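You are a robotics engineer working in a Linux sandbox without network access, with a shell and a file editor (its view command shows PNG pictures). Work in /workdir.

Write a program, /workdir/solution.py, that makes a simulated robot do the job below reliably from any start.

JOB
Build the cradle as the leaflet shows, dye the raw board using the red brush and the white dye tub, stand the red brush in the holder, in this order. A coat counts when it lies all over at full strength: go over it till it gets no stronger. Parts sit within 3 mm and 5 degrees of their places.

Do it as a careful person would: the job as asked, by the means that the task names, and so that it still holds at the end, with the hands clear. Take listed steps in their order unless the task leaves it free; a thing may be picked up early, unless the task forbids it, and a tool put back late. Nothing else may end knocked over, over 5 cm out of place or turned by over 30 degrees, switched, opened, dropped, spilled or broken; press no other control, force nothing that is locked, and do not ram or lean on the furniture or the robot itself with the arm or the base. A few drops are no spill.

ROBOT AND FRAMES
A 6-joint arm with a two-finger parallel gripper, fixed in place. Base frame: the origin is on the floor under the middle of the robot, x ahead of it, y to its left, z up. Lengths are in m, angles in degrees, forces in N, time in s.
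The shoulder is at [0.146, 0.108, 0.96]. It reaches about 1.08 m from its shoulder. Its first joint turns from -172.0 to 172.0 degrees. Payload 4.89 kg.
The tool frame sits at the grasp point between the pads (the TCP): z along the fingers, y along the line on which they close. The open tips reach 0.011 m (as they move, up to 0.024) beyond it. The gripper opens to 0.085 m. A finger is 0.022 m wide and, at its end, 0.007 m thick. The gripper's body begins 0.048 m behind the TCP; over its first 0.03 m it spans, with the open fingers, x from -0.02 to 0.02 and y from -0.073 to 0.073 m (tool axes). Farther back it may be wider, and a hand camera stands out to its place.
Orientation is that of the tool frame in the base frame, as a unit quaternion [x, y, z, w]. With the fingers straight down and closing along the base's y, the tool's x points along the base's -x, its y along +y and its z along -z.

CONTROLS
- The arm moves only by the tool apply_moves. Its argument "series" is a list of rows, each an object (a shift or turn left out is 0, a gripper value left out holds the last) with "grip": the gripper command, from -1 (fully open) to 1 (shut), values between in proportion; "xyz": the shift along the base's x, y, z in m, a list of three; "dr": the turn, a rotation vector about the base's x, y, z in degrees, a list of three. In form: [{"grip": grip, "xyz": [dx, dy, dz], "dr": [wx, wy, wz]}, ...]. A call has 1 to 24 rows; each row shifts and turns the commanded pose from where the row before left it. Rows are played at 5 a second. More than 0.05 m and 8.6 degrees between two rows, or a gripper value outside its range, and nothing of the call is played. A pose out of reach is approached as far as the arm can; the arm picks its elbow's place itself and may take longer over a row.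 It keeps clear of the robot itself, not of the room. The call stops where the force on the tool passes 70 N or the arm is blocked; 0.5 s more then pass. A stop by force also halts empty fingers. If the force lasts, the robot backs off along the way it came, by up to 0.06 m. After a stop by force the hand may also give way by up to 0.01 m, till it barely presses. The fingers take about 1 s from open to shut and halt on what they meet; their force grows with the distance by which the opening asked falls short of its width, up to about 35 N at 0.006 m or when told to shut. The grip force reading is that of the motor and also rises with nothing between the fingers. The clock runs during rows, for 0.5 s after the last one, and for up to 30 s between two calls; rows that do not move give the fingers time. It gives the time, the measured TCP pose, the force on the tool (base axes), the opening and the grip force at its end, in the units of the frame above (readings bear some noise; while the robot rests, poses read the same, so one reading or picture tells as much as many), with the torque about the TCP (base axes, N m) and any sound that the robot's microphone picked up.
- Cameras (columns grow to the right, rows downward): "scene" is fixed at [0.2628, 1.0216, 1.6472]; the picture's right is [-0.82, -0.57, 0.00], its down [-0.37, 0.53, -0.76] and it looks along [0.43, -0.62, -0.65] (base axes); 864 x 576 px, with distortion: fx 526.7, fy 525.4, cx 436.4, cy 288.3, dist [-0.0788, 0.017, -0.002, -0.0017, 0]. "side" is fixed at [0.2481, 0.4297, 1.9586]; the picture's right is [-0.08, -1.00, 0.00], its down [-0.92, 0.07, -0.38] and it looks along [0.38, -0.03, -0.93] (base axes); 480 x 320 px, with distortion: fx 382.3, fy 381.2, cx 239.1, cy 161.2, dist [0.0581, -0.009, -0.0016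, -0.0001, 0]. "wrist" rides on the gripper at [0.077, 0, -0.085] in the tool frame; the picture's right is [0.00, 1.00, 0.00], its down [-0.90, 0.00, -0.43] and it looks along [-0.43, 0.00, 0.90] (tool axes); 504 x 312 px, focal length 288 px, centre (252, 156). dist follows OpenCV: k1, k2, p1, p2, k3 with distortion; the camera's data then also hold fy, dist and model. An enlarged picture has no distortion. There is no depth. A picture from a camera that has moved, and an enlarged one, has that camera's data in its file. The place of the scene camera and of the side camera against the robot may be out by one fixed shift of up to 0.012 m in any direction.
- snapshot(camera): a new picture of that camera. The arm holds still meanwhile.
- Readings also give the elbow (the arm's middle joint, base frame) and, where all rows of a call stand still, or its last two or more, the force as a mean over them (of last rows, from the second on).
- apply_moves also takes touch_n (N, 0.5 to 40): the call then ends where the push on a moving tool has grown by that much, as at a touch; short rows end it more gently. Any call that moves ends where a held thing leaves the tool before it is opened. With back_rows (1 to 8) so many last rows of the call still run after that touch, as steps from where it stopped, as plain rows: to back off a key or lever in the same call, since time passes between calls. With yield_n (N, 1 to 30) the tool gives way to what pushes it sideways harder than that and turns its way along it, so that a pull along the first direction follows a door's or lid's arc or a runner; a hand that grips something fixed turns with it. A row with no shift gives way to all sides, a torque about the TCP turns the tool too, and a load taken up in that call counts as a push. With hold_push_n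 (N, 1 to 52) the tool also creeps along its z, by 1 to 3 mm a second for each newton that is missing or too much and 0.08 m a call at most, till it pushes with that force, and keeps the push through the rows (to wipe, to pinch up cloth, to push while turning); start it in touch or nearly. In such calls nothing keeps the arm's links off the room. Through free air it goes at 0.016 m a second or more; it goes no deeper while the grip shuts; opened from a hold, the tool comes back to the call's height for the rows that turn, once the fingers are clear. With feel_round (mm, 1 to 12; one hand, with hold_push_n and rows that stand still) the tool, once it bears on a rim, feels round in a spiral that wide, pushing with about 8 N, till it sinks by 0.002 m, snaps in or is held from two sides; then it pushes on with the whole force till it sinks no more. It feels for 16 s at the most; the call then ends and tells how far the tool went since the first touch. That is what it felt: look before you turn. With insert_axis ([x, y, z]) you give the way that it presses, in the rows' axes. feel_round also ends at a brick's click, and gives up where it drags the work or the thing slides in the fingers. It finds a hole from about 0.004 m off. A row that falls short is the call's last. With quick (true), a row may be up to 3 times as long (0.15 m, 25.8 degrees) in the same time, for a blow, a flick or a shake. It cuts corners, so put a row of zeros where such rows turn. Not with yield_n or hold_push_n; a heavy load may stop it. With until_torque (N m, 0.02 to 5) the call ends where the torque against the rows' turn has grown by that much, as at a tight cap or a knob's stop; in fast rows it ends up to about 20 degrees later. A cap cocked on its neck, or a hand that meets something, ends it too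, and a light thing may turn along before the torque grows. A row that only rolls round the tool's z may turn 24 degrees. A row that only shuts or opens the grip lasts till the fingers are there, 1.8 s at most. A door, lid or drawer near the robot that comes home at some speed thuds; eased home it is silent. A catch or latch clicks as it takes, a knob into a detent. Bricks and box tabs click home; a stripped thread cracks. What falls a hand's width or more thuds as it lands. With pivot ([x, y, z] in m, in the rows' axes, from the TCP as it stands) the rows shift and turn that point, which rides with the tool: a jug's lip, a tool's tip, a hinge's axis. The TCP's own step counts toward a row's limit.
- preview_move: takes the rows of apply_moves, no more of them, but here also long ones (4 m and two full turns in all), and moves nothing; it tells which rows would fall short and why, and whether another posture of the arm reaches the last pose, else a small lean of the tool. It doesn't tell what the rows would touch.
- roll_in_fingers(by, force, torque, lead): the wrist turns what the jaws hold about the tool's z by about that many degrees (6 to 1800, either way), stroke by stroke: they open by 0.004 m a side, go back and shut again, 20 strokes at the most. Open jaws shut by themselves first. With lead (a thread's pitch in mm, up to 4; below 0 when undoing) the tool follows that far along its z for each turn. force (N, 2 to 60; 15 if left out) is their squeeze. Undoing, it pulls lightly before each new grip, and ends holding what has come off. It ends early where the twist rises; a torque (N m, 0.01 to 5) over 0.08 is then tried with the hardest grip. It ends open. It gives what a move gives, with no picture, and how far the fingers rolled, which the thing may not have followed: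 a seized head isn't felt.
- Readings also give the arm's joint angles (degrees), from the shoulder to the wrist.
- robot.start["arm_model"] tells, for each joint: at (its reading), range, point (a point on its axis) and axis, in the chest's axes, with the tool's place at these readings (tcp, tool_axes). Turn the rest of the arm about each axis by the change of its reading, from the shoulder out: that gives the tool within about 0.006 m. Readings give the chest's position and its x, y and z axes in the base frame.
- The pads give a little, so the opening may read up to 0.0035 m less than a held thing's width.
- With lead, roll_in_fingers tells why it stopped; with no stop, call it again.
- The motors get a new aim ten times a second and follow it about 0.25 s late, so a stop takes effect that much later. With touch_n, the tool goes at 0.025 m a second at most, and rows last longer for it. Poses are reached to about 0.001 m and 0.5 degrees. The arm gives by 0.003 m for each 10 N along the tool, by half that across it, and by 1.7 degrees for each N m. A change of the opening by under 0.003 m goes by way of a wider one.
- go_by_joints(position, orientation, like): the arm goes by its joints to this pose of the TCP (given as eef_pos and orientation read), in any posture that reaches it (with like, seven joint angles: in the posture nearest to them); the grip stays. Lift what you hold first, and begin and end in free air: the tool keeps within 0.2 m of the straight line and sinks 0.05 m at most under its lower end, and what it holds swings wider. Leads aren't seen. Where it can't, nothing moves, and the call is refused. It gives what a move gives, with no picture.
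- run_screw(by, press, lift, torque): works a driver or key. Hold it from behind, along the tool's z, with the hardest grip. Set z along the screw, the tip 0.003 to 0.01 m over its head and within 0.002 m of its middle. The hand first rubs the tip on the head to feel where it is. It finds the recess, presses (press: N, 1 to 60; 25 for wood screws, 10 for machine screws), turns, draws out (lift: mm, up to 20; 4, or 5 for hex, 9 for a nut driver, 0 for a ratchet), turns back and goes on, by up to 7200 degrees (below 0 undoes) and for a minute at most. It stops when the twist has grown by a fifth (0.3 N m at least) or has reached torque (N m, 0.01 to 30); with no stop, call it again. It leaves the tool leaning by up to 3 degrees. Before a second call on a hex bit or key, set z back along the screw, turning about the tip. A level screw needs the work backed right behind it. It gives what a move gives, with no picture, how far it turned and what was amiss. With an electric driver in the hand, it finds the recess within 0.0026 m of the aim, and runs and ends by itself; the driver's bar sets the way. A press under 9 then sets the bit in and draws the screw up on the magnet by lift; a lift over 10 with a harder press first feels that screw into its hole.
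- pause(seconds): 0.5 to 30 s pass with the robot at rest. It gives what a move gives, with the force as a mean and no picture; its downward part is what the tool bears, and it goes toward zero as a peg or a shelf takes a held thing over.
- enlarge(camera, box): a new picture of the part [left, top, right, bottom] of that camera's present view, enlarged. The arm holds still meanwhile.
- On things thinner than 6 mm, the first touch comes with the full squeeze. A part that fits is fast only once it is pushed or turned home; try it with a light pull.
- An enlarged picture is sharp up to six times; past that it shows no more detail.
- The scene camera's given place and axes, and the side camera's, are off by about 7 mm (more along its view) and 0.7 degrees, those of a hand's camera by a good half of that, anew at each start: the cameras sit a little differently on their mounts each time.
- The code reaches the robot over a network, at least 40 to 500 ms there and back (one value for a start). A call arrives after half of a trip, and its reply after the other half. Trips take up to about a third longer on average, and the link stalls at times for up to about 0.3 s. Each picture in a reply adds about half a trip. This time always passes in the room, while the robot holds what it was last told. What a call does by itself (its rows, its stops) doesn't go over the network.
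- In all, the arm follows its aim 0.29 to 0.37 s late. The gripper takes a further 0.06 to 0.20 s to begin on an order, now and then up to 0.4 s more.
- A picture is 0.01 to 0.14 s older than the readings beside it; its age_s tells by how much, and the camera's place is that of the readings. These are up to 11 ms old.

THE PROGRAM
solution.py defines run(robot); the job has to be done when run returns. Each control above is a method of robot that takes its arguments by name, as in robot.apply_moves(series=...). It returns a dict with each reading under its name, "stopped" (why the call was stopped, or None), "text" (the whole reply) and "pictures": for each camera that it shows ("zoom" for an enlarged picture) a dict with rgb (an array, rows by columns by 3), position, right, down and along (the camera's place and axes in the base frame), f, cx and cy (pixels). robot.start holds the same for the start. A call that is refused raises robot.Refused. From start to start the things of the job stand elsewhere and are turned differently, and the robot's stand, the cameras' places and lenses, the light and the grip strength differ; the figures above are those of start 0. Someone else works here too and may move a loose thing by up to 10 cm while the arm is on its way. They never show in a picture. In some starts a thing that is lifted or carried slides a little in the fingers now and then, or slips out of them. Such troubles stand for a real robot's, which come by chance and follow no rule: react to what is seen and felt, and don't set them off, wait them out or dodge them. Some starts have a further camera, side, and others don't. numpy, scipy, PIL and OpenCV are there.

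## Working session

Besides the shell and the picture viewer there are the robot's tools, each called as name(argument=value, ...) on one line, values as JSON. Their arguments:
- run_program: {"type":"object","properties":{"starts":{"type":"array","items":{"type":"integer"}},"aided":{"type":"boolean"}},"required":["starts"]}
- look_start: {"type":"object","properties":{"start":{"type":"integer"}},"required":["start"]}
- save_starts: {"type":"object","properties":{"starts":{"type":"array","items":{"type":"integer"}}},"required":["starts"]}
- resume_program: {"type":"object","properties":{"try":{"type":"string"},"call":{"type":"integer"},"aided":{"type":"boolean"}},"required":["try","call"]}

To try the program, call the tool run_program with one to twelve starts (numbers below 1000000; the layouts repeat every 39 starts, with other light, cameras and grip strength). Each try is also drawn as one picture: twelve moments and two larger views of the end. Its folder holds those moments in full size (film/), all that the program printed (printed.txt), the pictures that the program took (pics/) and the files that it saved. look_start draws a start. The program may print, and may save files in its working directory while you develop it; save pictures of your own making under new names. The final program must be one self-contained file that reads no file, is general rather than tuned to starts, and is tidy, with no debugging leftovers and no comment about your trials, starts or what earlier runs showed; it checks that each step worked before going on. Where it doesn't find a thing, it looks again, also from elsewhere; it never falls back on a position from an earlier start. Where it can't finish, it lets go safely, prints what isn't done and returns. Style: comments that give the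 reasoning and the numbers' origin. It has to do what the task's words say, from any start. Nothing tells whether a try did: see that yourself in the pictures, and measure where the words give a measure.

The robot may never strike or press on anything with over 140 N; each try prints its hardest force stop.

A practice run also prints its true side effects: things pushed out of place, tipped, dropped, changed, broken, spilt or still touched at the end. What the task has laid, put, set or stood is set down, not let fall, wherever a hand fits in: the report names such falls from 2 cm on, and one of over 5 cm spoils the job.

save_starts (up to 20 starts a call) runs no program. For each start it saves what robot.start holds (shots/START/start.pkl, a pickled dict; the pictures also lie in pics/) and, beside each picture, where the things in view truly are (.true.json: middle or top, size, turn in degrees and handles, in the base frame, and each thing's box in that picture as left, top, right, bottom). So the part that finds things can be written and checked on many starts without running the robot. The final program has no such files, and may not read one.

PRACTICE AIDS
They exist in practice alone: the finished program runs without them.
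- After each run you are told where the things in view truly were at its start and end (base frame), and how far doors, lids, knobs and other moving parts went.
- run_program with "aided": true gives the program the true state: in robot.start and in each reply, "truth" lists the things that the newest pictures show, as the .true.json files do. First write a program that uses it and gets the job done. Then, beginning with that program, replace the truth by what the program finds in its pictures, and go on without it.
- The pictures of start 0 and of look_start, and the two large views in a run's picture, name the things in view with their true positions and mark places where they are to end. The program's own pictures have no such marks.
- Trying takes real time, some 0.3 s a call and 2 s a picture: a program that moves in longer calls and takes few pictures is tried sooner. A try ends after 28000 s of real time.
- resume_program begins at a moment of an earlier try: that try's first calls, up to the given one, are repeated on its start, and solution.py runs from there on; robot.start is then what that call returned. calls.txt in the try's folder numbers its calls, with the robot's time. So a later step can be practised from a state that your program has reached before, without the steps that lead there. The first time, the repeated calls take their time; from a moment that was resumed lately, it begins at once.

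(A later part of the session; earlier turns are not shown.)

```bash
cd /workdir && wc -l dev/src/*.py && cat dev/src/10_geometry.py dev/src/20_shapes.py
```

```text
  103 dev/src/10_geometry.py
  108 dev/src/20_shapes.py
  148 dev/src/30_arm.py
  231 dev/src/35_eye.py
  252 dev/src/40_plan.py
  197 dev/src/50_scout.py
  148 dev/src/60_hand.py
  217 dev/src/70_job.py
   13 dev/src/80_run.py
  171 dev/src/90_aided.py
   51 dev/src/90_dev.py
   14 dev/src/91_track.py
    9 dev/src/92_wander.py
   29 dev/src/93_brush.py
    8 dev/src/94_lane.py
 1699 total
import functools
import itertools

import cv2
import numpy as np
from scipy.spatial.transform import Rotation

MM = 0.001
inv = np.linalg.inv


class Trouble(Exception):
    """A step did not work; the text says which and how."""


class Lost(Trouble):
    """The thing that was held is no longer in the fingers."""


# ---------------------------------------------------------------- geometry
# A pose is a 4 x 4 matrix. A box is the 4 x 4 matrix that maps the cube [-1, 1]^3 onto it,
# so that `pose @ boxes` moves boxes.

def pose(position=(0, 0, 0), turn=(0, 0, 0)):
    """Pose from a position and a rotation vector in degrees; rows of them give a stack of poses."""
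    result = np.zeros(np.broadcast_shapes(np.shape(position), np.shape(turn))[:-1] + (4, 4))
    result[..., :3, :3] = Rotation.from_rotvec(turn, degrees=True).as_matrix()
    result[..., :3, 3] = position
    result[..., 3, 3] = 1
    return result


def flat(position, yaw):
    return pose(position, np.multiply.outer(yaw, (0, 0, 1)))


def raised(frame, height):
    return pose((0, 0, height)) @ frame


def apply(frame, points):
    moved = np.atleast_2d(points) @ np.swapaxes(frame[..., :3, :3], -1, -2) + frame[..., None, :3, 3]
    return moved if np.ndim(points) > 1 else moved[..., 0, :]


def turn_of(frame):
    return Rotation.from_matrix(frame[:3, :3]).as_rotvec(degrees=True)


def yaw_of(frame):
    return np.degrees(np.arctan2(frame[1, 0], frame[0, 0]))


def wrap(angle):
    return (angle + 180) % 360 - 180


def unit(vectors):
    return vectors / np.maximum(np.linalg.norm(vectors, axis=-1, keepdims=True), 1e-12)


def boxes(*spans):
    """Boxes from spans (x0, x1, y0, y1, z0, z1) in mm."""
    spans = np.reshape(spans, (-1, 3, 2)) * MM
    result = np.tile(np.eye(4), (len(spans), 1, 1))
    result[:, range(3), range(3)] = abs(spans[:, :, 1] - spans[:, :, 0]) / 2
    result[:, :3, 3] = spans.mean(axis=2)
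    return result


def gaps(these, those):
    """For each of these boxes a lower bound of its distance to all of those (separating axes)."""
    apart = those[None, :, :3, 3] - these[:, None, :3, 3]
    extent = abs(these[:, :3, :3]).sum(2)[:, None] + abs(those[:, :3, :3]).sum(2)[None]
    gap = (abs(apart) - extent).max(2)
    i, j = np.nonzero(gap < 0.04)  # farther pairs need no closer test
    a, b = these[i, :3, :3], those[j, :3, :3]
    edges_a, edges_b = a.transpose(0, 2, 1), b.transpose(0, 2, 1)
    crossed = np.cross(edges_a[:, :, None], edges_b[:, None]).reshape(-1, 9, 3)
    axes = unit(np.concatenate([edges_a, edges_b, crossed], axis=1))
    along = abs(axes @ apart[i, j, :, None])[..., 0] - abs(axes @ a).sum(2) - abs(axes @ b).sum(2)
    along[np.linalg.norm(axes, axis=2) < 0.5] = -np.inf  # parallel edges give no axis
    gap[i, j] = np.maximum(gap[i, j], along.max(1))
    return gap.min(1)


def blocked(eye, points, solid):
    """Which points are hidden from the eye by one of the boxes."""
    to_cube = inv(solid)
    origin = apply(to_cube, eye)
    ray = np.einsum("bij,nj->nbi", to_cube[:, :3, :3], points - eye) + 1e-12
    one, other = (-1 - origin) / ray, (1 - origin) / ray
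    enter, leave = np.minimum(one, other).max(2), np.maximum(one, other).min(2)
    return ((enter < np.minimum(leave, 1)) & (leave > 0)).any(1)


def swollen(solid, by):
    """The boxes, larger by that much on every side."""
    result = solid.copy()
    result[:, :3, :3] *= 1 + by / np.linalg.norm(solid[:, :3, :3], axis=1, keepdims=True)
    return result


# ---------------------------------------------------------------- the things
# Sizes were measured in calibrated pictures. A tint gives the ranges of hue (degrees), saturation and
# lightness of a material against the bench's white (see View); shading hardly changes the hue.
PLATE_BROWN = (33, 52), (0.11, 0.23), (-1.5, -0.35)
BEARER_PINK = (41, 53), (0.18, 0.6), (-2.0, 0.4)
BOARD_YELLOW = (55, 72), (0.17, 0.75), (-1.3, 0.4)  # raw or dyed
BAR_OLIVE = (53, 70), (0.21, 0.48), (-1.9, -0.12)
PRINT_BROWN = (35, 70), (0.10, 0.55), (-2.5, -0.5)
RED = (-12, 22), (0.3, 3.0), (-4.0, -0.2)
FILLET = 0.001  # all edges are rounded by about this radius


def inside(points, solid):
    return (abs(apply(inv(solid), points)) < 1).all(2).any(0)


def edges_of(solid, spacing):
    """Points on the outer edges of a union of boxes, with the normals of the two faces at each."""
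    found = []
    for box, along, a, b in itertools.product(solid, range(3), (-1, 1), (-1, 1)):
        half, first, second = (box[:3, (along + k) % 3] for k in range(3))
        step = spacing if np.linalg.norm(half) > 0.03 else spacing / 2  # short edges are worth more
        count = max(int(2 * np.linalg.norm(half) / step), 1)
        for s in (np.arange(count) + 0.5) * 2 / count - 1:
            found.append([box[:3, 3] + s * half + a * first + b * second,
                          unit(a * first), unit(b * second)])
    point, one, other = np.transpose(found, (1, 0, 2))
    seam = inside(point + 1e-4 * (one - other), solid) | inside(point + 1e-4 * (other - one), solid)
    return np.array(found)[~seam]


def circle(radius, height, count):
    angle = np.arange(count) * 2 * np.pi / count
    return np.column_stack([radius * np.cos(angle), radius * np.sin(angle), np.full(count, height)])


class Shape:
    """A kind of thing: origin in the middle of its foot, x along it, z up; spans in mm."""

    def __init__(self, name, tint, spans, extras=(), tinted=slice(None), spacing=0.005):
        self.name, self.tint = name, tint
        self.solid = boxes(*spans)
        self.hull = boxes(*spans, *extras)  # with pins and nails, which are too thin to outline
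        self.edges = edges_of(self.solid, spacing)
        reach = abs(self.solid[:, :3, :3]).sum(2) + abs(self.solid[:, :3, 3])
        self.size = reach.max(0) * (2, 2, 1)
        self.middle = pose((0, 0, self.size[2] / 2))
        # The search by colour probes just inside and just outside the edges of what bears the tint.
        probes = edges_of(self.solid[tinted], spacing)
        probes = probes[np.random.default_rng(0).permutation(len(probes))[:60]]
        outward = (probes[:, 1] + probes[:, 2]) * np.minimum(self.solid[0].diagonal()[:3], 0.003)
        self.core, self.shell = probes[:, 0] - outward, probes[:, 0] + 1.3 * outward
        self.core[::4] = (self.core[::4] + self.solid[tinted][:, :3, 3].mean(0)) / 2


def mirrored(*spans):
    return [(side * x0, side * x1, *rest) for x0, x1, *rest in spans for side in (-1, 1)]


PLATE = Shape("plate", PLATE_BROWN, [(-130, 130, -72, 72, 0, 8)],
              mirrored((56, 64, 38, 46, 8, 23), (56, 64, -46, -38, 8, 23)))
PLATE.hull = PLATE.hull[1:]  # its dowels alone: the planner counts the plate itself to the bench
BEARER = Shape("bearer", BEARER_PINK, [(-125, 125, -11.9, 11.9, 0, 15), (-79, 79, -11.9, 11.9, 15, 22.8)]
               + mirrored((110.7, 125, -11.9, 11.9, 15, 22.8)))
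BAR = Shape("nail bar", BAR_OLIVE, [(-68, 68, -14.9, 14.9, 5, 18), (-29, 29, -14.9, 14.9, 0, 5)]
            + mirrored((55, 68, -14.9, 14.9, 0, 5)), [(-38, 38, -7, 7, 18, 36)])
NAILS = MM * np.array([(x, 6 if x % 24 == 0 else -6, z) for x in range(-36, 37, 12) for z in (23, 27, 31)])
BOARD = Shape("board", BOARD_YELLOW, [(-111.8, 111.8, -27.9, 27.9, 0, 15.8)])
HOLDER = Shape("holder", BAR_OLIVE, mirrored((16.5, 30, -21, 21, 0, 61))
               + [(-16.5, 16.5, 8.5, 21, 0, 61), (-16.5, 16.5, -21, -8.5, 0, 61)])

# The brush lies flat in its own frame: handle, ferrule, bristles. The handle's outline is then widened to its profile.
BRUSH = Shape("red brush", RED, [(-16, 82.5, -5, 5, 0.2, 11.8), (-44, -16, -13.5, 13.5, 0.2, 11.8), (-82.5, -44, -13, 13, 1.2, 10.8)],
              [(-16, 0, -12, 12, 0, 12), (0, 82.5, -7.5, 7.5, 0, 12)], tinted=slice(1))
for _points in (BRUSH.edges[:, 0], BRUSH.core, BRUSH.shell):
    _points[:, 1] *= np.interp(_points[:, 0] / MM, (-15.9, -5, 10, 54, 82.5), (12, 12, 5.7, 7.7, 5.2), left=5) / 5
TIP = (-0.0825, 0, 0.006)
ON_TIP = pose(turn=(0, -90, 0)) @ pose(np.negative(TIP))  # the brush upright on its bristles
IN_HOLDER = flat((0, 0, 0.004), 90) @ ON_TIP

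# The tub is round: it shows as a disc of dye, 40 mm in radius and 38 mm high, inside a white rim of 44 mm.
TUB = Shape("white dye tub", RED, [(-28, 28, -28, 28, 0, 38)])
TUB.hull = np.concatenate([TUB.solid, flat((0, 0, 0), np.arange(0, 360, 45)) @ boxes((40, 44, -18, 18, 0, 56))])
TUB.edges = np.concatenate([np.stack([circle(radius, 0.056, 48), circle(0, 1, 48), circle(side, 0, 48)], axis=1)
                            for radius, side in ((0.044, 1), (0.040, -1))])
TUB.core = np.concatenate([circle(0.035, 0.056, 24), circle(0.015, 0.056, 8)])
TUB.shell = circle(0.046, 0.056, 24)

# The leaflet is known by its dark view "from above"; its frame lies in the sheet, which leans back on a stand.
LEAFLET = Shape("leaflet", PRINT_BROWN, [(75, 197, 35, 102, -0.2, 0), (-211, 211, 0, 306, -1, -0.5)],
                [(-211, 211, 0, 306, -60, 0)], tinted=slice(1))
PROPPED = pose(turn=(75, 0, 0))


class Thing:
    def __init__(self, shape, frame):
        self.shape, self.frame = shape, frame
        self.unsure = False  # it may no longer be where it was last seen

    @property
    def place(self):
        return self.frame[:3, 3]

    @property
    def hull(self):
        return self.frame @ self.shape.hull
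```

```bash
cd /workdir && cat dev/src/30_arm.py dev/src/35_eye.py
```

```text
# ---------------------------------------------------------------- the arm
DOWN = pose(turn=(0, 180, 0))  # fingers down, closing along y, camera on the robot's side
WIDE_OPEN = 0.085
ROW_SHIFT, ROW_TURN = 0.04, 7.5  # per row, under the limits of 0.05 m and 8.6 degrees


def fingertip(opening):
    """How far the tips reach past the TCP: they swing on links 57 mm long, from 11 to 24 mm."""
    link = 0.05715
    return 0.024 - link + np.sqrt(link ** 2 - (opening / 2 - 0.0055) ** 2)


def hand_boxes(opening):
    """The hand's outline in the tool frame, from the figures given and from pictures of it."""
    half, tip = opening / 2 / MM, fingertip(opening) / MM
    spans = [(-20, 20, -45, 45, -100, -48), (-40, 40, -40, 40, -300, -78),  # palm, body and wrist
             (-57, 99, -15, 15, -135, -82)]  # camera, its strut and the plug opposite
    # Each finger hangs on a slanting link, 16 mm thick, from its heel up to the knuckle.
    heel, knuckle = np.array([half + 25, tip - 51]), np.array([57 + 0.17 * half, -63 - 0.55 * half])
    slant = np.degrees(np.arctan2(knuckle[0] - heel[0], heel[1] - knuckle[1]))
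    length = np.linalg.norm(knuckle - heel)
    side = np.concatenate([
        boxes((-11, 11, half, half + 14, tip - 42, tip), (-19, 19, half, half + 22, -50, tip - 42),
              (-15, 15, 0, knuckle[0] + 6, -100, knuckle[1])),
        pose((0, *heel * MM), (slant, 0, 0)) @ boxes((-15, 15, -8, 8, -length - 6, 6))])
    return np.concatenate([boxes(*spans), side, flat((0, 0, 0), 180) @ side])


class Arm:
    """Moves the tool through poses.

    The tool drifts a few millimetres off its commanded pose as it travels, but its reading is true.
    So every move starts from the reading, and fine work goes in short steps that each correct the last.
    """

    def __init__(self, robot):
        self.robot = robot
        self.reading = robot.start
        self.last = self.tool  # where the latest call began
        self.holding = 0  # the width of what is held
        model = robot.start["arm_model"]
        point, axis = np.array(model["point"]), np.array(model["axis"])

        def link(a, b):
            return np.linalg.norm(np.cross(point[b] - point[a], axis[1]))

        self.shoulder = point[0] + robot.start["chest position"]
        self.length = link(1, 3) + link(3, 4)
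        self.side_offset = (point[5] - point[0]) @ axis[1]
        self.wrist_offset = (point[5] - point[6]) @ axis[5]
        self.hand_length = (model["tcp"] - point[5]) @ axis[6]
        self.roll_limit = model["range"][6][1]

    @property
    def tool(self):
        turn = Rotation.from_quat(self.reading["orientation"]).as_rotvec(degrees=True)
        return pose(self.reading["eef_pos"], turn)

    @property
    def opening(self):
        return self.reading["gripper_width"]

    @property
    def force(self):
        return np.array(self.reading["ft_force"])

    def posture(self, tools):
        """Shoulder heading, forearm end and wrist roll for tool poses, in closed form."""
        centre = tools[:, :3, 3] - self.hand_length * tools[:, :3, 2] - self.shoulder
        distance = np.hypot(centre[:, 0], centre[:, 1])
        heading = (np.arctan2(centre[:, 1], centre[:, 0])
                   - np.arcsin(np.minimum(self.side_offset / distance, 1)))
        left = np.column_stack([-np.sin(heading), np.cos(heading), 0 * heading])
        outward = unit(np.cross(tools[:, :3, 2], left))
        forearm_end = centre - self.wrist_offset * outward - self.side_offset * left
        roll = np.arctan2((outward * tools[:, :3, 1]).sum(1), -(outward * tools[:, :3, 0]).sum(1))
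        return np.degrees(heading), forearm_end, np.degrees(roll)

    def spare_reach(self, tools):
        """How much farther the arm could stretch at each pose; below 0 it does not get there."""
        _, forearm_end, roll = self.posture(np.reshape(tools, (-1, 4, 4)))
        spare = self.length - np.linalg.norm(forearm_end, axis=1)
        return np.where(abs(roll) < self.roll_limit - 4, spare, -1.0)

    def line(self, start, end, step=ROW_SHIFT):
        """Poses on a straight line, a row apart, turning the way that the last joint allows."""
        ends = np.array([start, end])
        heading, _, roll = self.posture(ends)
        # The turn is split into a lean and a yaw; the yaw is unwrapped by the joint's angle.
        spin = Rotation.from_matrix((ends @ DOWN)[:, :3, :3])
        quat = spin.as_quat()
        yaw = np.degrees(2 * np.arctan2(quat[:, 2], quat[:, 3]))
        yaw = heading - roll + wrap(yaw - heading + roll)
        lean = (spin * Rotation.from_euler("z", -yaw[:, None], degrees=True)).as_rotvec(degrees=True)
        angle = abs(yaw[1] - yaw[0]) + np.linalg.norm(lean[1] - lean[0])
        shift = end[:3, 3] - start[:3, 3]
        rows = int(np.ceil(max(np.linalg.norm(shift) / step, angle / ROW_TURN, 1)))
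        return [pose(start[:3, 3] + s * shift, lean[0] + s * (lean[1] - lean[0]))
                @ flat((0, 0, 0), yaw[0] + s * (yaw[1] - yaw[0])) @ DOWN
                for s in np.arange(1, rows + 1) / rows]

    def play(self, rows, **options):
        """Plays rows; returns whether they ended at a touch that was asked for."""
        self.last = self.tool
        self.reading = self.robot.apply_moves(series=rows, **options)
        stop = self.reading["stopped"] or ""
        touched = "as much as was asked" in stop
        if stop and not touched:
            self.reading = self.robot.pause(seconds=1)  # lets the fingers close up if they are empty
        if self.opening < self.holding - 0.006:
            self.holding = 0
            raise Lost("it slipped out of the fingers")
        if stop and not touched:
            raise Trouble(f"the arm was stopped: {stop}")
        return touched

    def follow(self, path, **options):
        """Runs through the poses; returns whether that ended at a touch."""
        while len(path):
            stretch = [self.tool] + self.line(self.tool, path[0], 0.048) + list(path[1:])
            stretch, path = stretch[:23], stretch[23:]
            rows = [{"xyz": (b[:3, 3] - a[:3, 3]).tolist(), "dr": turn_of(b @ inv(a)).tolist()}
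                    for a, b in zip(stretch, stretch[1:])]
            if self.play(rows + [{}, {}], **options):  # the still rows let it come to rest
                return True
        return False

    def straight(self, end, step=ROW_SHIFT, **options):
        return self.follow(self.line(self.tool, end, step), **options)

    def settle(self, target, within=0.0007):
        """Corrects the pose till it is that close to the target; each move jitters by 0.4 mm."""
        for _ in range(4):
            off = target @ inv(self.tool)
            if abs(target - self.tool)[:3, 3].max() < within and np.linalg.norm(turn_of(off)) < 0.25:
                break
            self.straight(target)

    def creep(self, target, step, touch):
        """Goes to the target in corrected steps; returns whether it touched something on the way."""
        return any(self.straight(waypoint, touch_n=touch) for waypoint in self.line(self.tool, target, step))

    def grip(self, opening):
        """Sets the fingers to that opening; 0 shuts them with the full force."""
        self.holding = 0
        self.play([{"grip": float(np.clip(1 - 2 * opening / WIDE_OPEN, -1, 1))}])


# ---------------------------------------------------------------- seeing
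# How far a fit may move a thing: shifts (m) and turns (degrees) about its middle, along the base's axes.
SLIDING = np.array([0.010, 0.010, 0, 0, 0, 5])
FLOATING = np.array([0.010, 0.010, 0.010, 0, 0, 5])
TUMBLING = np.array([0.010, 0.010, 0.010, 5, 5, 5])
MOUNT_ERROR = np.array([0.003, 0.003, 0.006, 0.4, 0.4, 0.4])  # as the robot's data sheet gives it
CORNERS = np.array(list(itertools.product((-1, 1), repeat=3)))


def colours(rgb):
    """log(R / G), log(G / B) and log lightness: a colour cast only shifts them."""
    logs = np.log(cv2.GaussianBlur(rgb.astype(np.float32), (0, 0), 0.8) + 4)
    return np.dstack([logs[..., 0] - logs[..., 1], logs[..., 1] - logs[..., 2], logs.mean(2)])


def sample(image, pixels):
    """The image's values at those (column, row) places; NaN outside it."""
    flat_pixels = pixels.reshape(-1, 2).astype(np.float32)
    padded = np.resize(flat_pixels, (len(flat_pixels) // 1000 + 1, 1000, 2))  # remap wants short rows
    values = cv2.remap(image, padded, None, cv2.INTER_LINEAR, borderValue=(np.nan,) * 4)
    return values.reshape(-1, *image.shape[2:])[:len(flat_pixels)].reshape(pixels.shape[:-1] + image.shape[2:])


def camera_of(picture):
    axes = Rotation.from_matrix(np.column_stack([picture["right"], picture["down"], picture["along"]]))
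    return pose(picture["position"], axes.as_rotvec(degrees=True))


class View:
    """A picture from the hand's camera, with the fingers blanked out."""

    def __init__(self, eye, picture, opening):
        self.eye, self.rgb = eye, picture["rgb"]
        self.given = camera_of(picture)
        self.focal = picture["f"]
        self.centre = np.array([picture["cx"], picture["cy"]]) - 0.5
        fingers = np.zeros(self.rgb.shape[:2], np.uint8)
        for corners in apply(inv(eye.mount) @ hand_boxes(opening)[3:], CORNERS):
            if corners[:, 2].min() > 0.005:
                cv2.fillConvexPoly(fingers, cv2.convexHull(self.pixels(corners).astype(np.int32)), 1)
        self.blank = np.where(cv2.dilate(fingers, np.ones((7, 7))), np.nan, 0).astype(np.float32)
        self.colour = colours(self.rgb) + self.blank[..., None]
        # For edges: lightness and two colour differences, weighted to show wood against a grey as clearly.
        mix = np.array([[1, 1, 1], [6, -6, 0], [0, 6, -6]], np.float32) / 3
        self.signal = cv2.GaussianBlur(self.rgb.astype(np.float32), (0, 0), 0.6) @ mix.T + self.blank[..., None]
        self.maps = {}

    @property
    def camera(self):
        return self.given @ self.eye.correction

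    def pixels(self, seen):
        return self.focal * seen[..., :2] / np.maximum(seen[..., 2:], 1e-3) + self.centre

    def project(self, points):
        return self.pixels(apply(inv(self.camera), points))

    def likeness(self, tint):
        """For each pixel, from 0 to 1, how well it fits a tint."""
        if tint not in self.maps:
            red, yellow, lightness = np.moveaxis(self.colour - self.eye.white, 2, 0)
            values = np.degrees(np.arctan2(yellow, red)), np.hypot(red, yellow), lightness
            self.maps[tint] = np.prod([np.clip(0.5 + np.minimum(value - low, high - value) / soft, 0, 1)
                                       for value, (low, high), soft in zip(values, tint, (6, 0.05, 0.3))], axis=0)
        return self.maps[tint]

    def outline(self, shape, frame, covers):
        """The edge points in sight, in the shape's frame; their tangents; and which have the background beside them."""
        eye = apply(inv(frame), self.camera[:3, 3])
        point, one, other = shape.edges.transpose(1, 0, 2)
        tangent, sight = np.cross(one, other), unit(eye - point)
        facing = np.column_stack([(one * sight).sum(1), (other * sight).sum(1)])
        rim = facing.min(1) < 0
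        # The two edges of a face that shows as a sliver (a face is some 12 mm high) run into each other.
        sliver = np.where(rim, facing.max(1), facing.min(1)) * 0.012 * self.focal / np.linalg.norm(eye - point, axis=1)
        keep = (facing.max(1) > 0) & (sliver > np.where(rim, 1.2, 2.4))
        keep &= abs((tangent * sight).sum(1)) < 0.95
        outward = unit(np.cross(tangent, sight))
        outward *= np.sign((outward * (one + other)).sum(1))[:, None]
        outward[~rim] = unit(one + other)[~rim]
        keep[keep] = ~blocked(eye, (point + 3e-4 * (one + other))[keep], np.concatenate([shape.solid, inv(frame) @ covers]))
        return (point + FILLET * (outward - one - other))[keep], tangent[keep], outward[keep], rim[keep]

    def find_edges(self, shape, frame, covers, reach):
        """Searches across each edge point, `reach` pixels either way, for the strongest step in the picture.

        Gives the points, their normals in the picture, the steps' places along these, and their strengths.
        """
        point, tangent, outward, rim = self.outline(shape, frame, covers)
        at = self.project(apply(frame, point))
        along = unit(self.project(apply(frame, point + MM * tangent)) - at)
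        normal = along[:, ::-1] * (1, -1)
        normal *= np.sign(((self.project(apply(frame, point + MM * outward)) - at) * normal).sum(1))[:, None]
        offsets = np.arange(-reach - 1.5, reach + 1.6, 0.5)
        across = at[:, None] + offsets[:, None] * normal[:, None]
        profile = np.mean([sample(self.signal, across + s * along[:, None]) for s in (-1, 0, 1)], axis=0)
        step = np.linalg.norm(profile[:, 2:] - profile[:, :-2], axis=2) / (profile[:, :, :1].mean(1) + 20)
        peak = (step[:, 1:-1] >= step[:, :-2]) & (step[:, 1:-1] > step[:, 2:])
        # At a rim the thing's tint should end; elsewhere any step counts, the nearer the better.
        like = np.nan_to_num(sample(self.likeness(shape.tint), across))
        ends = np.clip(like[:, :-4] - like[:, 4:], 0, 1) * rim[:, None]
        merit = np.sqrt(step[:, 1:-1]) * peak * (1 + 2 * ends) * np.exp(-0.5 * (offsets[2:-2] / (reach + 0.5)) ** 2)
        seen = np.nonzero(np.isfinite(step).all(1))[0]
        best = merit[seen].argmax(1)
        before, top, after = (step[seen, best + k] for k in range(3))
        shift = offsets[best + 2] + 0.25 * np.clip((after - before) / (2 * top - before - after + 1e-9), -1, 1)
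        strength = np.clip(top / 0.05, 0, 1) ** 2 * peak[seen, best]  # grain and noise make steps of about 0.01
        return point[seen], normal[seen], (at[seen] * normal[seen]).sum(1) + shift, strength


class Eye:
    """Finds things in views: roughly by their tint, then finely by their edges."""

    def __init__(self, robot, arm):
        self.robot, self.arm = robot, arm
        self.given_mount = inv(arm.tool) @ camera_of(robot.start["pictures"]["wrist"])
        self.correction = np.eye(4)
        self.white = np.zeros(3, np.float32)
        self.random = np.random.default_rng(0)

    @property
    def mount(self):
        return self.given_mount @ self.correction

    def look(self):
        return View(self, self.robot.snapshot(camera="wrist")["pictures"]["wrist"], self.arm.opening)

    def balance(self, views):
        """Takes the bench, the largest light and nearly grey area, for white."""
        colour = np.concatenate([view.colour.reshape(-1, 3) for view in views])
        grey = colour[np.hypot(colour[:, 0], colour[:, 1]) < 0.22]
        self.white = np.median(grey[grey[:, 2] > np.percentile(grey[:, 2], 60)], axis=0)
        for view in views:
            view.maps.clear()

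    def tinted(self, tint, views, points):
        """From 0 to 1, how well all views that see a point agree that it has the tint; NaN if none sees it."""
        logs = np.log(0.1 + 0.9 * np.array([sample(view.likeness(tint), view.project(points)) for view in views]))
        count = np.isfinite(logs).sum(0)
        return np.where(count, (np.exp(np.nansum(logs, axis=0) / np.maximum(count, 1)) - 0.1) / 0.9, np.nan)

    def match(self, shape, views, frames):
        """Near 1 for poses with the tint inside the outline and not around it."""
        core, shell = (self.tinted(shape.tint, views, apply(frames, probes)) for probes in (shape.core, shape.shell))
        return np.nan_to_num(core, nan=0.3).mean(-1) - 0.7 * np.nan_to_num(shell, nan=0.3).mean(-1)

    @staticmethod
    def nudged(shape, frame, change, pivot=None):
        """The pose shifted along and turned about the pivot's axes; by default the base's, at its middle."""
        if pivot is None:
            pivot = pose(apply(frame, shape.core.mean(0)))
        return pivot @ pose(change[..., :3], change[..., 3:]) @ inv(pivot) @ frame

    def climb(self, shape, views, frames, give, pivot=None):
        """Lets the best-matching of the poses climb, each by itself; gives those that end apart, best first."""
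        score = np.concatenate([self.match(shape, views, part) for part in np.array_split(frames, 10)])
        frames = frames[np.argsort(-score)]
        # Of nearly equal poses only the best goes on, so that one look-alike cannot crowd out the thing.
        cells = np.round(np.column_stack([frames[:, :3, 3] / (3 * give[:3].max()), 2 * frames[:, :3, 0]]))
        frames = frames[np.sort(np.unique(cells, axis=0, return_index=True)[1])[:40]]
        for scale in np.geomspace(1.2, 0.1, 12):
            change = self.random.normal(size=(len(frames), 16, 6)) * give * scale
            change[:, 0] = 0
            tries = np.array([self.nudged(shape, frame, steps, pivot) for frame, steps in zip(frames, change)])
            score = self.match(shape, views, tries)
            frames, score = tries[range(len(frames)), score.argmax(1)], score.max(1)
        distinct = []
        for frame in frames[np.argsort(-score)]:
            if all(np.linalg.norm(frame[:3, 3] - other[:3, 3]) > 0.008 for other in distinct):
                distinct.append(frame)
        return distinct

    def fit(self, shape, frame, views, give, covers, reach=4, pivot=None, calibrate=False):
        """Fits the shape's edges to the views; gives the pose and the share of edges that the views bear out.

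        With `calibrate` the camera's place on the hand is fitted along with it.
        """
        scale = np.concatenate([give, MOUNT_ERROR * calibrate])
        free = np.nonzero(scale)[0]
        covers, before = swollen(covers, 0.0015), self.correction

        def placed(x):
            self.correction = before @ pose((x * scale)[6:9], (x * scale)[9:])
            return self.nudged(shape, frame, (x * scale)[:6], pivot)

        def misses(x):
            moved = placed(x)
            return np.concatenate([(view.project(apply(moved, point)) * normal).sum(1) - found
                                   for view, (point, normal, found, _) in zip(views, edges)])

        x = np.zeros(12)
        for pixels in (reach, reach, max(reach / 2, 2), 2, 1.5):
            edges = [view.find_edges(shape, placed(x), covers, pixels) for view in views]
            strength = np.concatenate([edge[3] for edge in edges])
            if len(strength) < 12:
                return placed(0 * x), 0.0
            miss = misses(x)
            slopes = np.column_stack([(misses(x + 0.01 * np.eye(12)[k]) - miss) / 0.01 for k in free])
            step = np.zeros(len(free))
            for tolerance in pixels * np.array([1, 0.5, 0.33, 0.33]):
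                # Neighbouring points err alike, so each counts as if it were good to only a pixel.
                weighted = slopes.T * strength / (1 + ((miss + slopes @ step) / tolerance) ** 2)
                step = -np.linalg.solve(weighted @ slopes + np.eye(len(free)), weighted @ miss + x[free])
            x[free] += step
        # An edge is borne out if it lies within about 0.8 pixels or, close up, within 0.5 mm.
        slack = np.concatenate([
            np.maximum(0.8, 0.0005 * view.focal / np.linalg.norm(apply(frame, edge[0]) - view.camera[:3, 3], axis=1))
            for view, edge in zip(views, edges)])
        return placed(x), float(np.mean(strength * np.exp(-0.5 * (misses(x) / slack) ** 2)))

    def track(self, shape, frame, views, give, covers, reach, pivot=None):
        """A fit that also tries poses farther off than the edges lead, unless it is plainly right."""
        fits = [self.fit(shape, frame, views, give, covers, reach, pivot)]
        if fits[0][1] < 0.7:
            starts = self.nudged(shape, frame, 2 * give * self.random.normal(size=(3000, 6)), pivot)
            for start in self.climb(shape, views, starts, give, pivot)[:4]:
                moved, borne = self.fit(shape, start, views, give, covers, reach, pivot)
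                fits.append((moved, borne - 0.1))  # it has to be clearly better to count
        return max(fits, key=lambda fit: fit[1])

    def nails_shown(self, frame, views, covers):
        """How much darker than their surroundings the places are where a bar at this pose has its nails."""
        dark = []
        for view in views:
            points = apply(frame, NAILS)
            points = points[~blocked(view.camera[:3, 3], points, np.concatenate([frame @ BAR.solid, covers]))]
            thin = cv2.morphologyEx(colours(view.rgb)[..., 2], cv2.MORPH_BLACKHAT, np.ones((7, 7)))
            dark += list(sample(thin + view.blank, view.project(points)))
        return np.nansum(dark) / len(NAILS) / len(views)
```

```bash
cd /workdir && cat dev/src/40_plan.py
```

```text
# ---------------------------------------------------------------- planning
HOVER = 0.05  # the open hand comes in this far above a grasp: over the tallest part (36 mm)
LIFT = 0.022  # parts are carried low, so that one that slips has little way to fall
PLAY = 0.010  # the fingers come down this much wider than what they take


def about_length(shape, angle):
    """A turn of a shape about its own long axis."""
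    return shape.middle @ pose(turn=(angle, 0, 0)) @ inv(shape.middle)


def lowest(solid):
    return (solid[..., 2, 3] - abs(solid[..., 2, :3]).sum(-1)).min(-1)


def highest(solid):
    return (solid[..., 2, 3] + abs(solid[..., 2, :3]).sum(-1)).max(-1)


def squared(frame):
    """The pose, turned about its origin till its most upright axis is quite upright."""
    up = frame[2, :3]
    axis = frame[:3, abs(up).argmax()] * np.sign(up[abs(up).argmax()])
    turn = Rotation.align_vectors([(0, 0, 1)], [axis])[0].as_rotvec(degrees=True)
    return pose(frame[:3, 3], turn) @ pose(-frame[:3, 3]) @ frame


def resting(shape, frame, level):
    """The pose, raised or lowered till the shape touches that level."""
    return raised(frame, level - lowest(frame @ shape.hull))


class Grasp:
    """The tool's pose in a part's frame, the width between the pads, and what speaks against it."""

    def __init__(self, frame=None, width=0, cost=np.inf, roll=0):
        self.frame, self.width, self.cost, self.roll = frame, width, cost, roll


class Planner:
    """Chooses grasps, viewpoints and routes that the arm reaches and that touch nothing."""

    def __init__(self, arm, eye):
        self.arm, self.eye = arm, eye
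        self.things = []
        self.fixtures = boxes((0, 2000, -2000, 2000, 0, 1))
        self.origin, self.bench, self.front = np.eye(4), 0.0, 0.0

    def lay_out(self, plate):
        """Takes the plate's frame (y toward the robot) for the bench's.

        Behind the plate the bench is cluttered, so that part of it counts as one obstacle in two steps.
        Bench and plate lie 10 mm too low here, as the fingertips work 3 mm over them; see floor().
        """
        self.origin, self.bench = plate, plate[2, 3]
        self.fixtures = plate @ boxes((-1500, 1000, -1000, 300, -100, -10), (-130, 130, -72, 72, -10, -2),
                                      (-1500, 1000, -1000, -95, 0, 40), (-1500, 1000, -1000, -210, 0, 150))

    def floor(self, tools):
        """The height of bench or plate under each of the tool poses."""
        local = apply(inv(self.origin), tools[:, :3, 3])
        return self.bench + PLATE.size[2] * (abs(local[:, :2]) < PLATE.size[:2] / 2 + 0.04).all(1)

    def obstacles(self, *without):
        return np.concatenate([self.fixtures] + [thing.hull for thing in self.things if thing not in without])

    def room(self, tools, moving, obstacles):
        """Clearance at each tool pose, of the boxes that ride with it and of the forearm's end."""
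        tools = np.reshape(tools, (-1, 4, 4))
        joint = np.tile(boxes((-65, 65) * 3), (len(tools), 1, 1))
        joint[:, :3, 3] = self.arm.posture(tools)[1] + self.arm.shoulder
        placed = np.concatenate([tools[:, None] @ moving, joint[:, None]], axis=1)
        return gaps(placed.reshape(-1, 4, 4), obstacles).reshape(len(tools), -1).min(1)

    @staticmethod
    def detours(start, end):
        """Ways between two poses: straight, or higher up and nearer to the robot, turning early, late or evenly."""
        a, b = start[:3, 3], end[:3, 3]
        yield [start, end]
        for rise, back in itertools.product((0, 0.01, 0.02, 0.035, 0.05, 0.08, 0.12, 0.2, 0.3), (0, 0.02, 0.04, 0.07, 0.11, 0.22)):
            z, x = max(a[2], b[2]) + rise, min(a[0], b[0]) - back
            for xa, xb in ((a[0] - back, b[0] - back), (x, x)):
                up, above, early, late = start.copy(), end.copy(), end.copy(), start.copy()
                up[:3, 3] = early[:3, 3] = xa, a[1], z
                above[:3, 3] = late[:3, 3] = xb, b[1], z
                yield from ([start, up, above, end], [start, early, above, end], [start, up, late, end],
                            [start, up, early, above, end], [start, up, late, above, end])

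    def drawback(self, way, load):
        """What speaks against a way. A load may slip, so it is kept low, back from the bench's edge and off the tub."""
        path = apply(np.array(way), np.zeros(3) if load is None else load)
        legs = np.linalg.norm(np.diff(path, axis=0), axis=1)
        cost = legs.sum() + 0.02 * len(way) + 3 * path[1:, 2].max()
        if load is None:
            return cost
        outward = apply(inv(self.origin), path)[:, 1]
        tub = next(thing for thing in self.things if thing.shape is TUB)
        over_tub = np.linalg.norm(np.linspace(path[:-1], path[1:], 20)[..., :2] - tub.place[:2], axis=2) < 0.065
        return cost + 50 * (outward.max() - max(self.front - 0.06, outward[0], outward[-1])).clip(0) + 4 * over_tub.mean(0) @ legs

    def route(self, end, moving, obstacles, load=None):
        """Poses from here to `end` along the best way that keeps clear; `load` is a held thing's middle in the tool frame."""
        start = self.arm.tool
        a, b = start[:3, 3], end[:3, 3]
        options = sorted(self.detours(start, end), key=lambda way: self.drawback(way, load))
        at_ends = self.room([start, end], moving, obstacles)
        reach = min(0.008, self.arm.spare_reach([start, end]).min() - MM)
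        best_slack, best = -0.010, None
        for way in options:
            fine = np.array([t for p, q in zip(way, way[1:]) for t in self.arm.line(p, q, 0.015)])
            if self.arm.spare_reach(fine).min() < reach:
                continue
            # 16 mm cover the drift and a slide in the fingers; close to the ends less has to do.
            from_ends = np.linalg.norm(fine[:, None, :3, 3] - [a, b], axis=2)
            wanted = np.minimum((at_ends - MM + 0.1 * from_ends).min(1), 0.016)
            room = self.room(fine, moving, obstacles)
            if (room - wanted).min() > best_slack and room.min() > min(0.002, at_ends.min() - MM):
                best_slack, best = (room - wanted).min(), way
            if best_slack >= 0:
                break
        if best is None:
            raise Trouble("found no clear route")
        # A still row at each corner lets the arm catch up with its aim.
        return [t for p, q in zip(best, best[1:]) for t in self.arm.line(p, q, ROW_SHIFT if load is None else 0.03) + [q]]

    def viewpoint(self, target, distance, yaw, moving, tilt=(0, 0)):
        """A tool pose whose camera looks at `target`.

        The view is straight down (or tilted as asked) where the arm can; else it leans toward the robot.
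        """
        ray = self.eye.mount[:3, :3] @ unit(np.array([0, -0.05, 1]))  # a little clear of the fingers
        upright = pose(turn=(0, np.degrees(np.arctan2(-ray[0], ray[2])), 0)) @ DOWN
        outward = unit((target - self.arm.shoulder) * (1, 1, 0))
        options = sorted(itertools.product(range(0, 51, 5), (0, -15, 15, -30, 30, -60, 60, -90, 90), (1, 1.25, 1.6)),
                         key=lambda o: o[0] + abs(o[1]) / 2 + 60 * (o[2] - 1))
        for lean, spin, farther in options:
            tool = (pose(target, lean * np.cross((0, 0, -1), outward)) @ pose(turn=(*tilt, 0))
                    @ flat((0, 0, 0), yaw + spin) @ upright @ pose(-self.eye.mount[:3, 3] - ray * distance * farther))
            if self.arm.spare_reach(tool)[0] > 0.02 and self.room(tool, moving, self.obstacles())[0] > 0.025:
                return tool
        raise Trouble("found no place to look from")

    @functools.cache
    def grasps(self, shape):
        """For each of a part's four long faces: the width across it, grasps from that side, their costs."""
        families = []
        for face in range(4):
            width, height = shape.size[1:] if face % 2 == 0 else shape.size[:0:-1]
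            offsets = np.linspace(-1, 1, 9) * shape.size[0] / 4
            if shape is BAR:  # between the bearers or outside them; from the side, past the nails
                offsets = np.array([-64, -12, -8, -4, 0, 4, 8, 12, 64] if face % 2 == 0 else [-60, 60]) * MM
            if shape is BRUSH:  # on the thick of its handle
                offsets, width, height = np.linspace(0.025, 0.055, 4), min(width, 0.017), min(height, 0.017)
            tip = fingertip(width)
            toward = pose((0, 0, shape.size[2] / 2), (90 * face, 0, 0))
            frames, costs = [], []
            for side, lean in itertools.product((0, 180), range(-75, 76, 5)):
                sin, cos = np.sin(np.radians(lean)), np.cos(np.radians(lean))
                turn = flat((0, 0, 0), side) @ pose(turn=(0, lean, 0)) @ DOWN
                # Either the pads' middle lies on the part's axis, or, for a part that lies on something,
                # their lowest corner stays 3 or 8 mm over its far face.
                deepest = tip * cos + 0.011 * abs(sin) - height / 2
                for above, past, cost in ((0.005 * cos, 0.005, 0), (deepest + 0.003, 0.014, 0.5), (deepest + 0.008, 0.014, 2)):
                    for offset in offsets:
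                        frames.append(toward @ pose((offset - past * turn[0, 2], 0, above)) @ turn)
                        costs.append(cost + (abs(offset - 0.045) / 0.03 + (75 - abs(lean)) / 50 + (width > 0.015)
                                             if shape is BRUSH else abs(offset) / 0.03 + (lean / 45) ** 2))
            frames = np.array(frames)
            # A slide along the part shows only if the camera sees one of its cross edges.
            across = (abs(shape.edges[:, 1:] @ toward[:3, 1]).max(1) < 0.5) & (
                (shape.edges[:, 1:] @ toward[:3, 2]).max(1) > 0.5)
            seen = np.array([apply(camera, shape.edges[across, 0]) for camera in inv(frames @ self.eye.mount)])
            down, far = seen[..., 1] / seen[..., 2], seen[..., 2]
            in_view = ((down > -0.46) & (down < 0.3) & (far < (0.25 if shape is BRUSH else 0.16))).any(1)
            hand = hand_boxes(width + PLAY)
            clear = gaps((frames[:, None] @ hand).reshape(-1, 4, 4), shape.hull).reshape(len(frames), -1).min(1)
            keep = clear > (0.003 if shape is not BRUSH else -0.001)
            families.append((width, frames[keep], (np.array(costs) + 4 * ~in_view)[keep]))
        return families

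    def strain(self, tools, opening, obstacles):
        """Cost of working at these poses: it grows as clearance or reach run short."""
        hand = hand_boxes(opening)
        reach = np.minimum(self.arm.spare_reach(tools), self.arm.spare_reach(raised(tools, HOVER)))
        cost = np.full(len(tools), np.inf)
        usable = (lowest(tools[:, None] @ hand) > self.floor(tools) + 0.0015) & (reach > 0.003) & (tools[:, 2, 2] < -0.45)
        if usable.any():
            room = np.min([self.room(raised(tools[usable], up), hand, obstacles) for up in (0, HOVER)], axis=0)
            cost[usable] = np.where(room > MM, np.maximum(0.010 - room, 0) / 0.003, np.inf)
        return cost + np.maximum(0.02 - reach, 0) / 0.006

    def ways_to_take(self, part, frame, rolls=(0, -5, 5)):
        """The grasps that are possible with the part at that pose, cheapest first.

        Beside the leaflet the knuckles need room, so the hand may come down rolled a few degrees
        about the part's length; the part turns flush with the pads as they shut.
        """
        found = []
        for (width, frames, costs), roll in itertools.product(self.grasps(part.shape), rolls):
            tools = frame @ about_length(part.shape, roll) @ frames
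            total = costs + abs(roll) / 3 + self.strain(tools, width + PLAY, self.obstacles(part))
            found += [Grasp(frames[i], width, total[i], roll) for i in np.nonzero(np.isfinite(total))[0]]
        return sorted(found, key=lambda grasp: grasp.cost)

    def best_for(self, part, grasps, goals):
        """The cheapest of the grasps once holding the part at each of the goals is counted in."""
        best = Grasp()
        for width in {grasp.width for grasp in grasps}:
            group = [grasp for grasp in grasps if grasp.width == width]
            frames = np.array([grasp.frame for grasp in group])
            total = np.array([grasp.cost for grasp in group]) + np.mean(
                [self.strain(goal @ frames, width + PLAY, self.obstacles(part)) for goal in goals], axis=0)
            if total.min() < best.cost:
                chosen = group[np.argmin(total)]
                best = Grasp(chosen.frame, width, total.min(), chosen.roll)
        return best

    def spots(self, part, rests, toward):
        """Free places on the bench for a part, in any of those postures, the nearest on the way first."""
        shape, obstacles = part.shape, self.obstacles(part)[1:]
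        grid = [(u, v, 0) for u in np.arange(-0.5, 0.45, 0.03) for v in np.arange(-0.03, self.front, 0.03)]
        places = apply(self.origin, grid)
        way = np.linalg.norm(places - part.place, axis=1) + 0.5 * np.linalg.norm(places - toward, axis=1)
        for place in places[np.argsort(way)]:
            for yaw, rest in itertools.product(range(0, 360, 45), rests):
                spot = resting(shape, flat(place, yaw_of(self.origin) + yaw) @ rest @ inv(shape.middle), self.bench)
                corners = apply(inv(self.origin) @ spot @ shape.hull, CORNERS)
                if corners[..., 1].max() < self.front - 0.015 and gaps(spot @ shape.hull, obstacles).min() > 0.02:
                    yield spot

    def by_way_of(self, part, grasps, goals):
        """A grasp and a place to set the part down, from which a second grasp takes it to one of the goals.

        A part that lies on the wrong face has to stand on its end in between: the hand can turn it
        by a quarter about the line between the pads, but not about its length.
        """
        face = part.frame[2, :3] @ goals[0][2, :3] > 0.7
        rests = [np.eye(4)] if face else [pose(turn=(0, 90, 0)), pose(turn=(0, -90, 0))]
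        best, best_spot, tried = Grasp(), None, 0
        for spot in itertools.islice(self.spots(part, rests, goals[0][:3, 3]), 400):
            first = self.best_for(part, grasps, [spot])
            if first.cost + 1 < best.cost:
                onward = self.ways_to_take(part, spot, rolls=(0,))
                first.cost += min(self.best_for(part, onward, [goal]).cost for goal in goals)
                tried += 1
                if first.cost < best.cost:
                    best, best_spot = first, spot
            if best.cost < 3 + tried / 4:  # the longer the search, the less choosy
                break
        return best, best_spot
```

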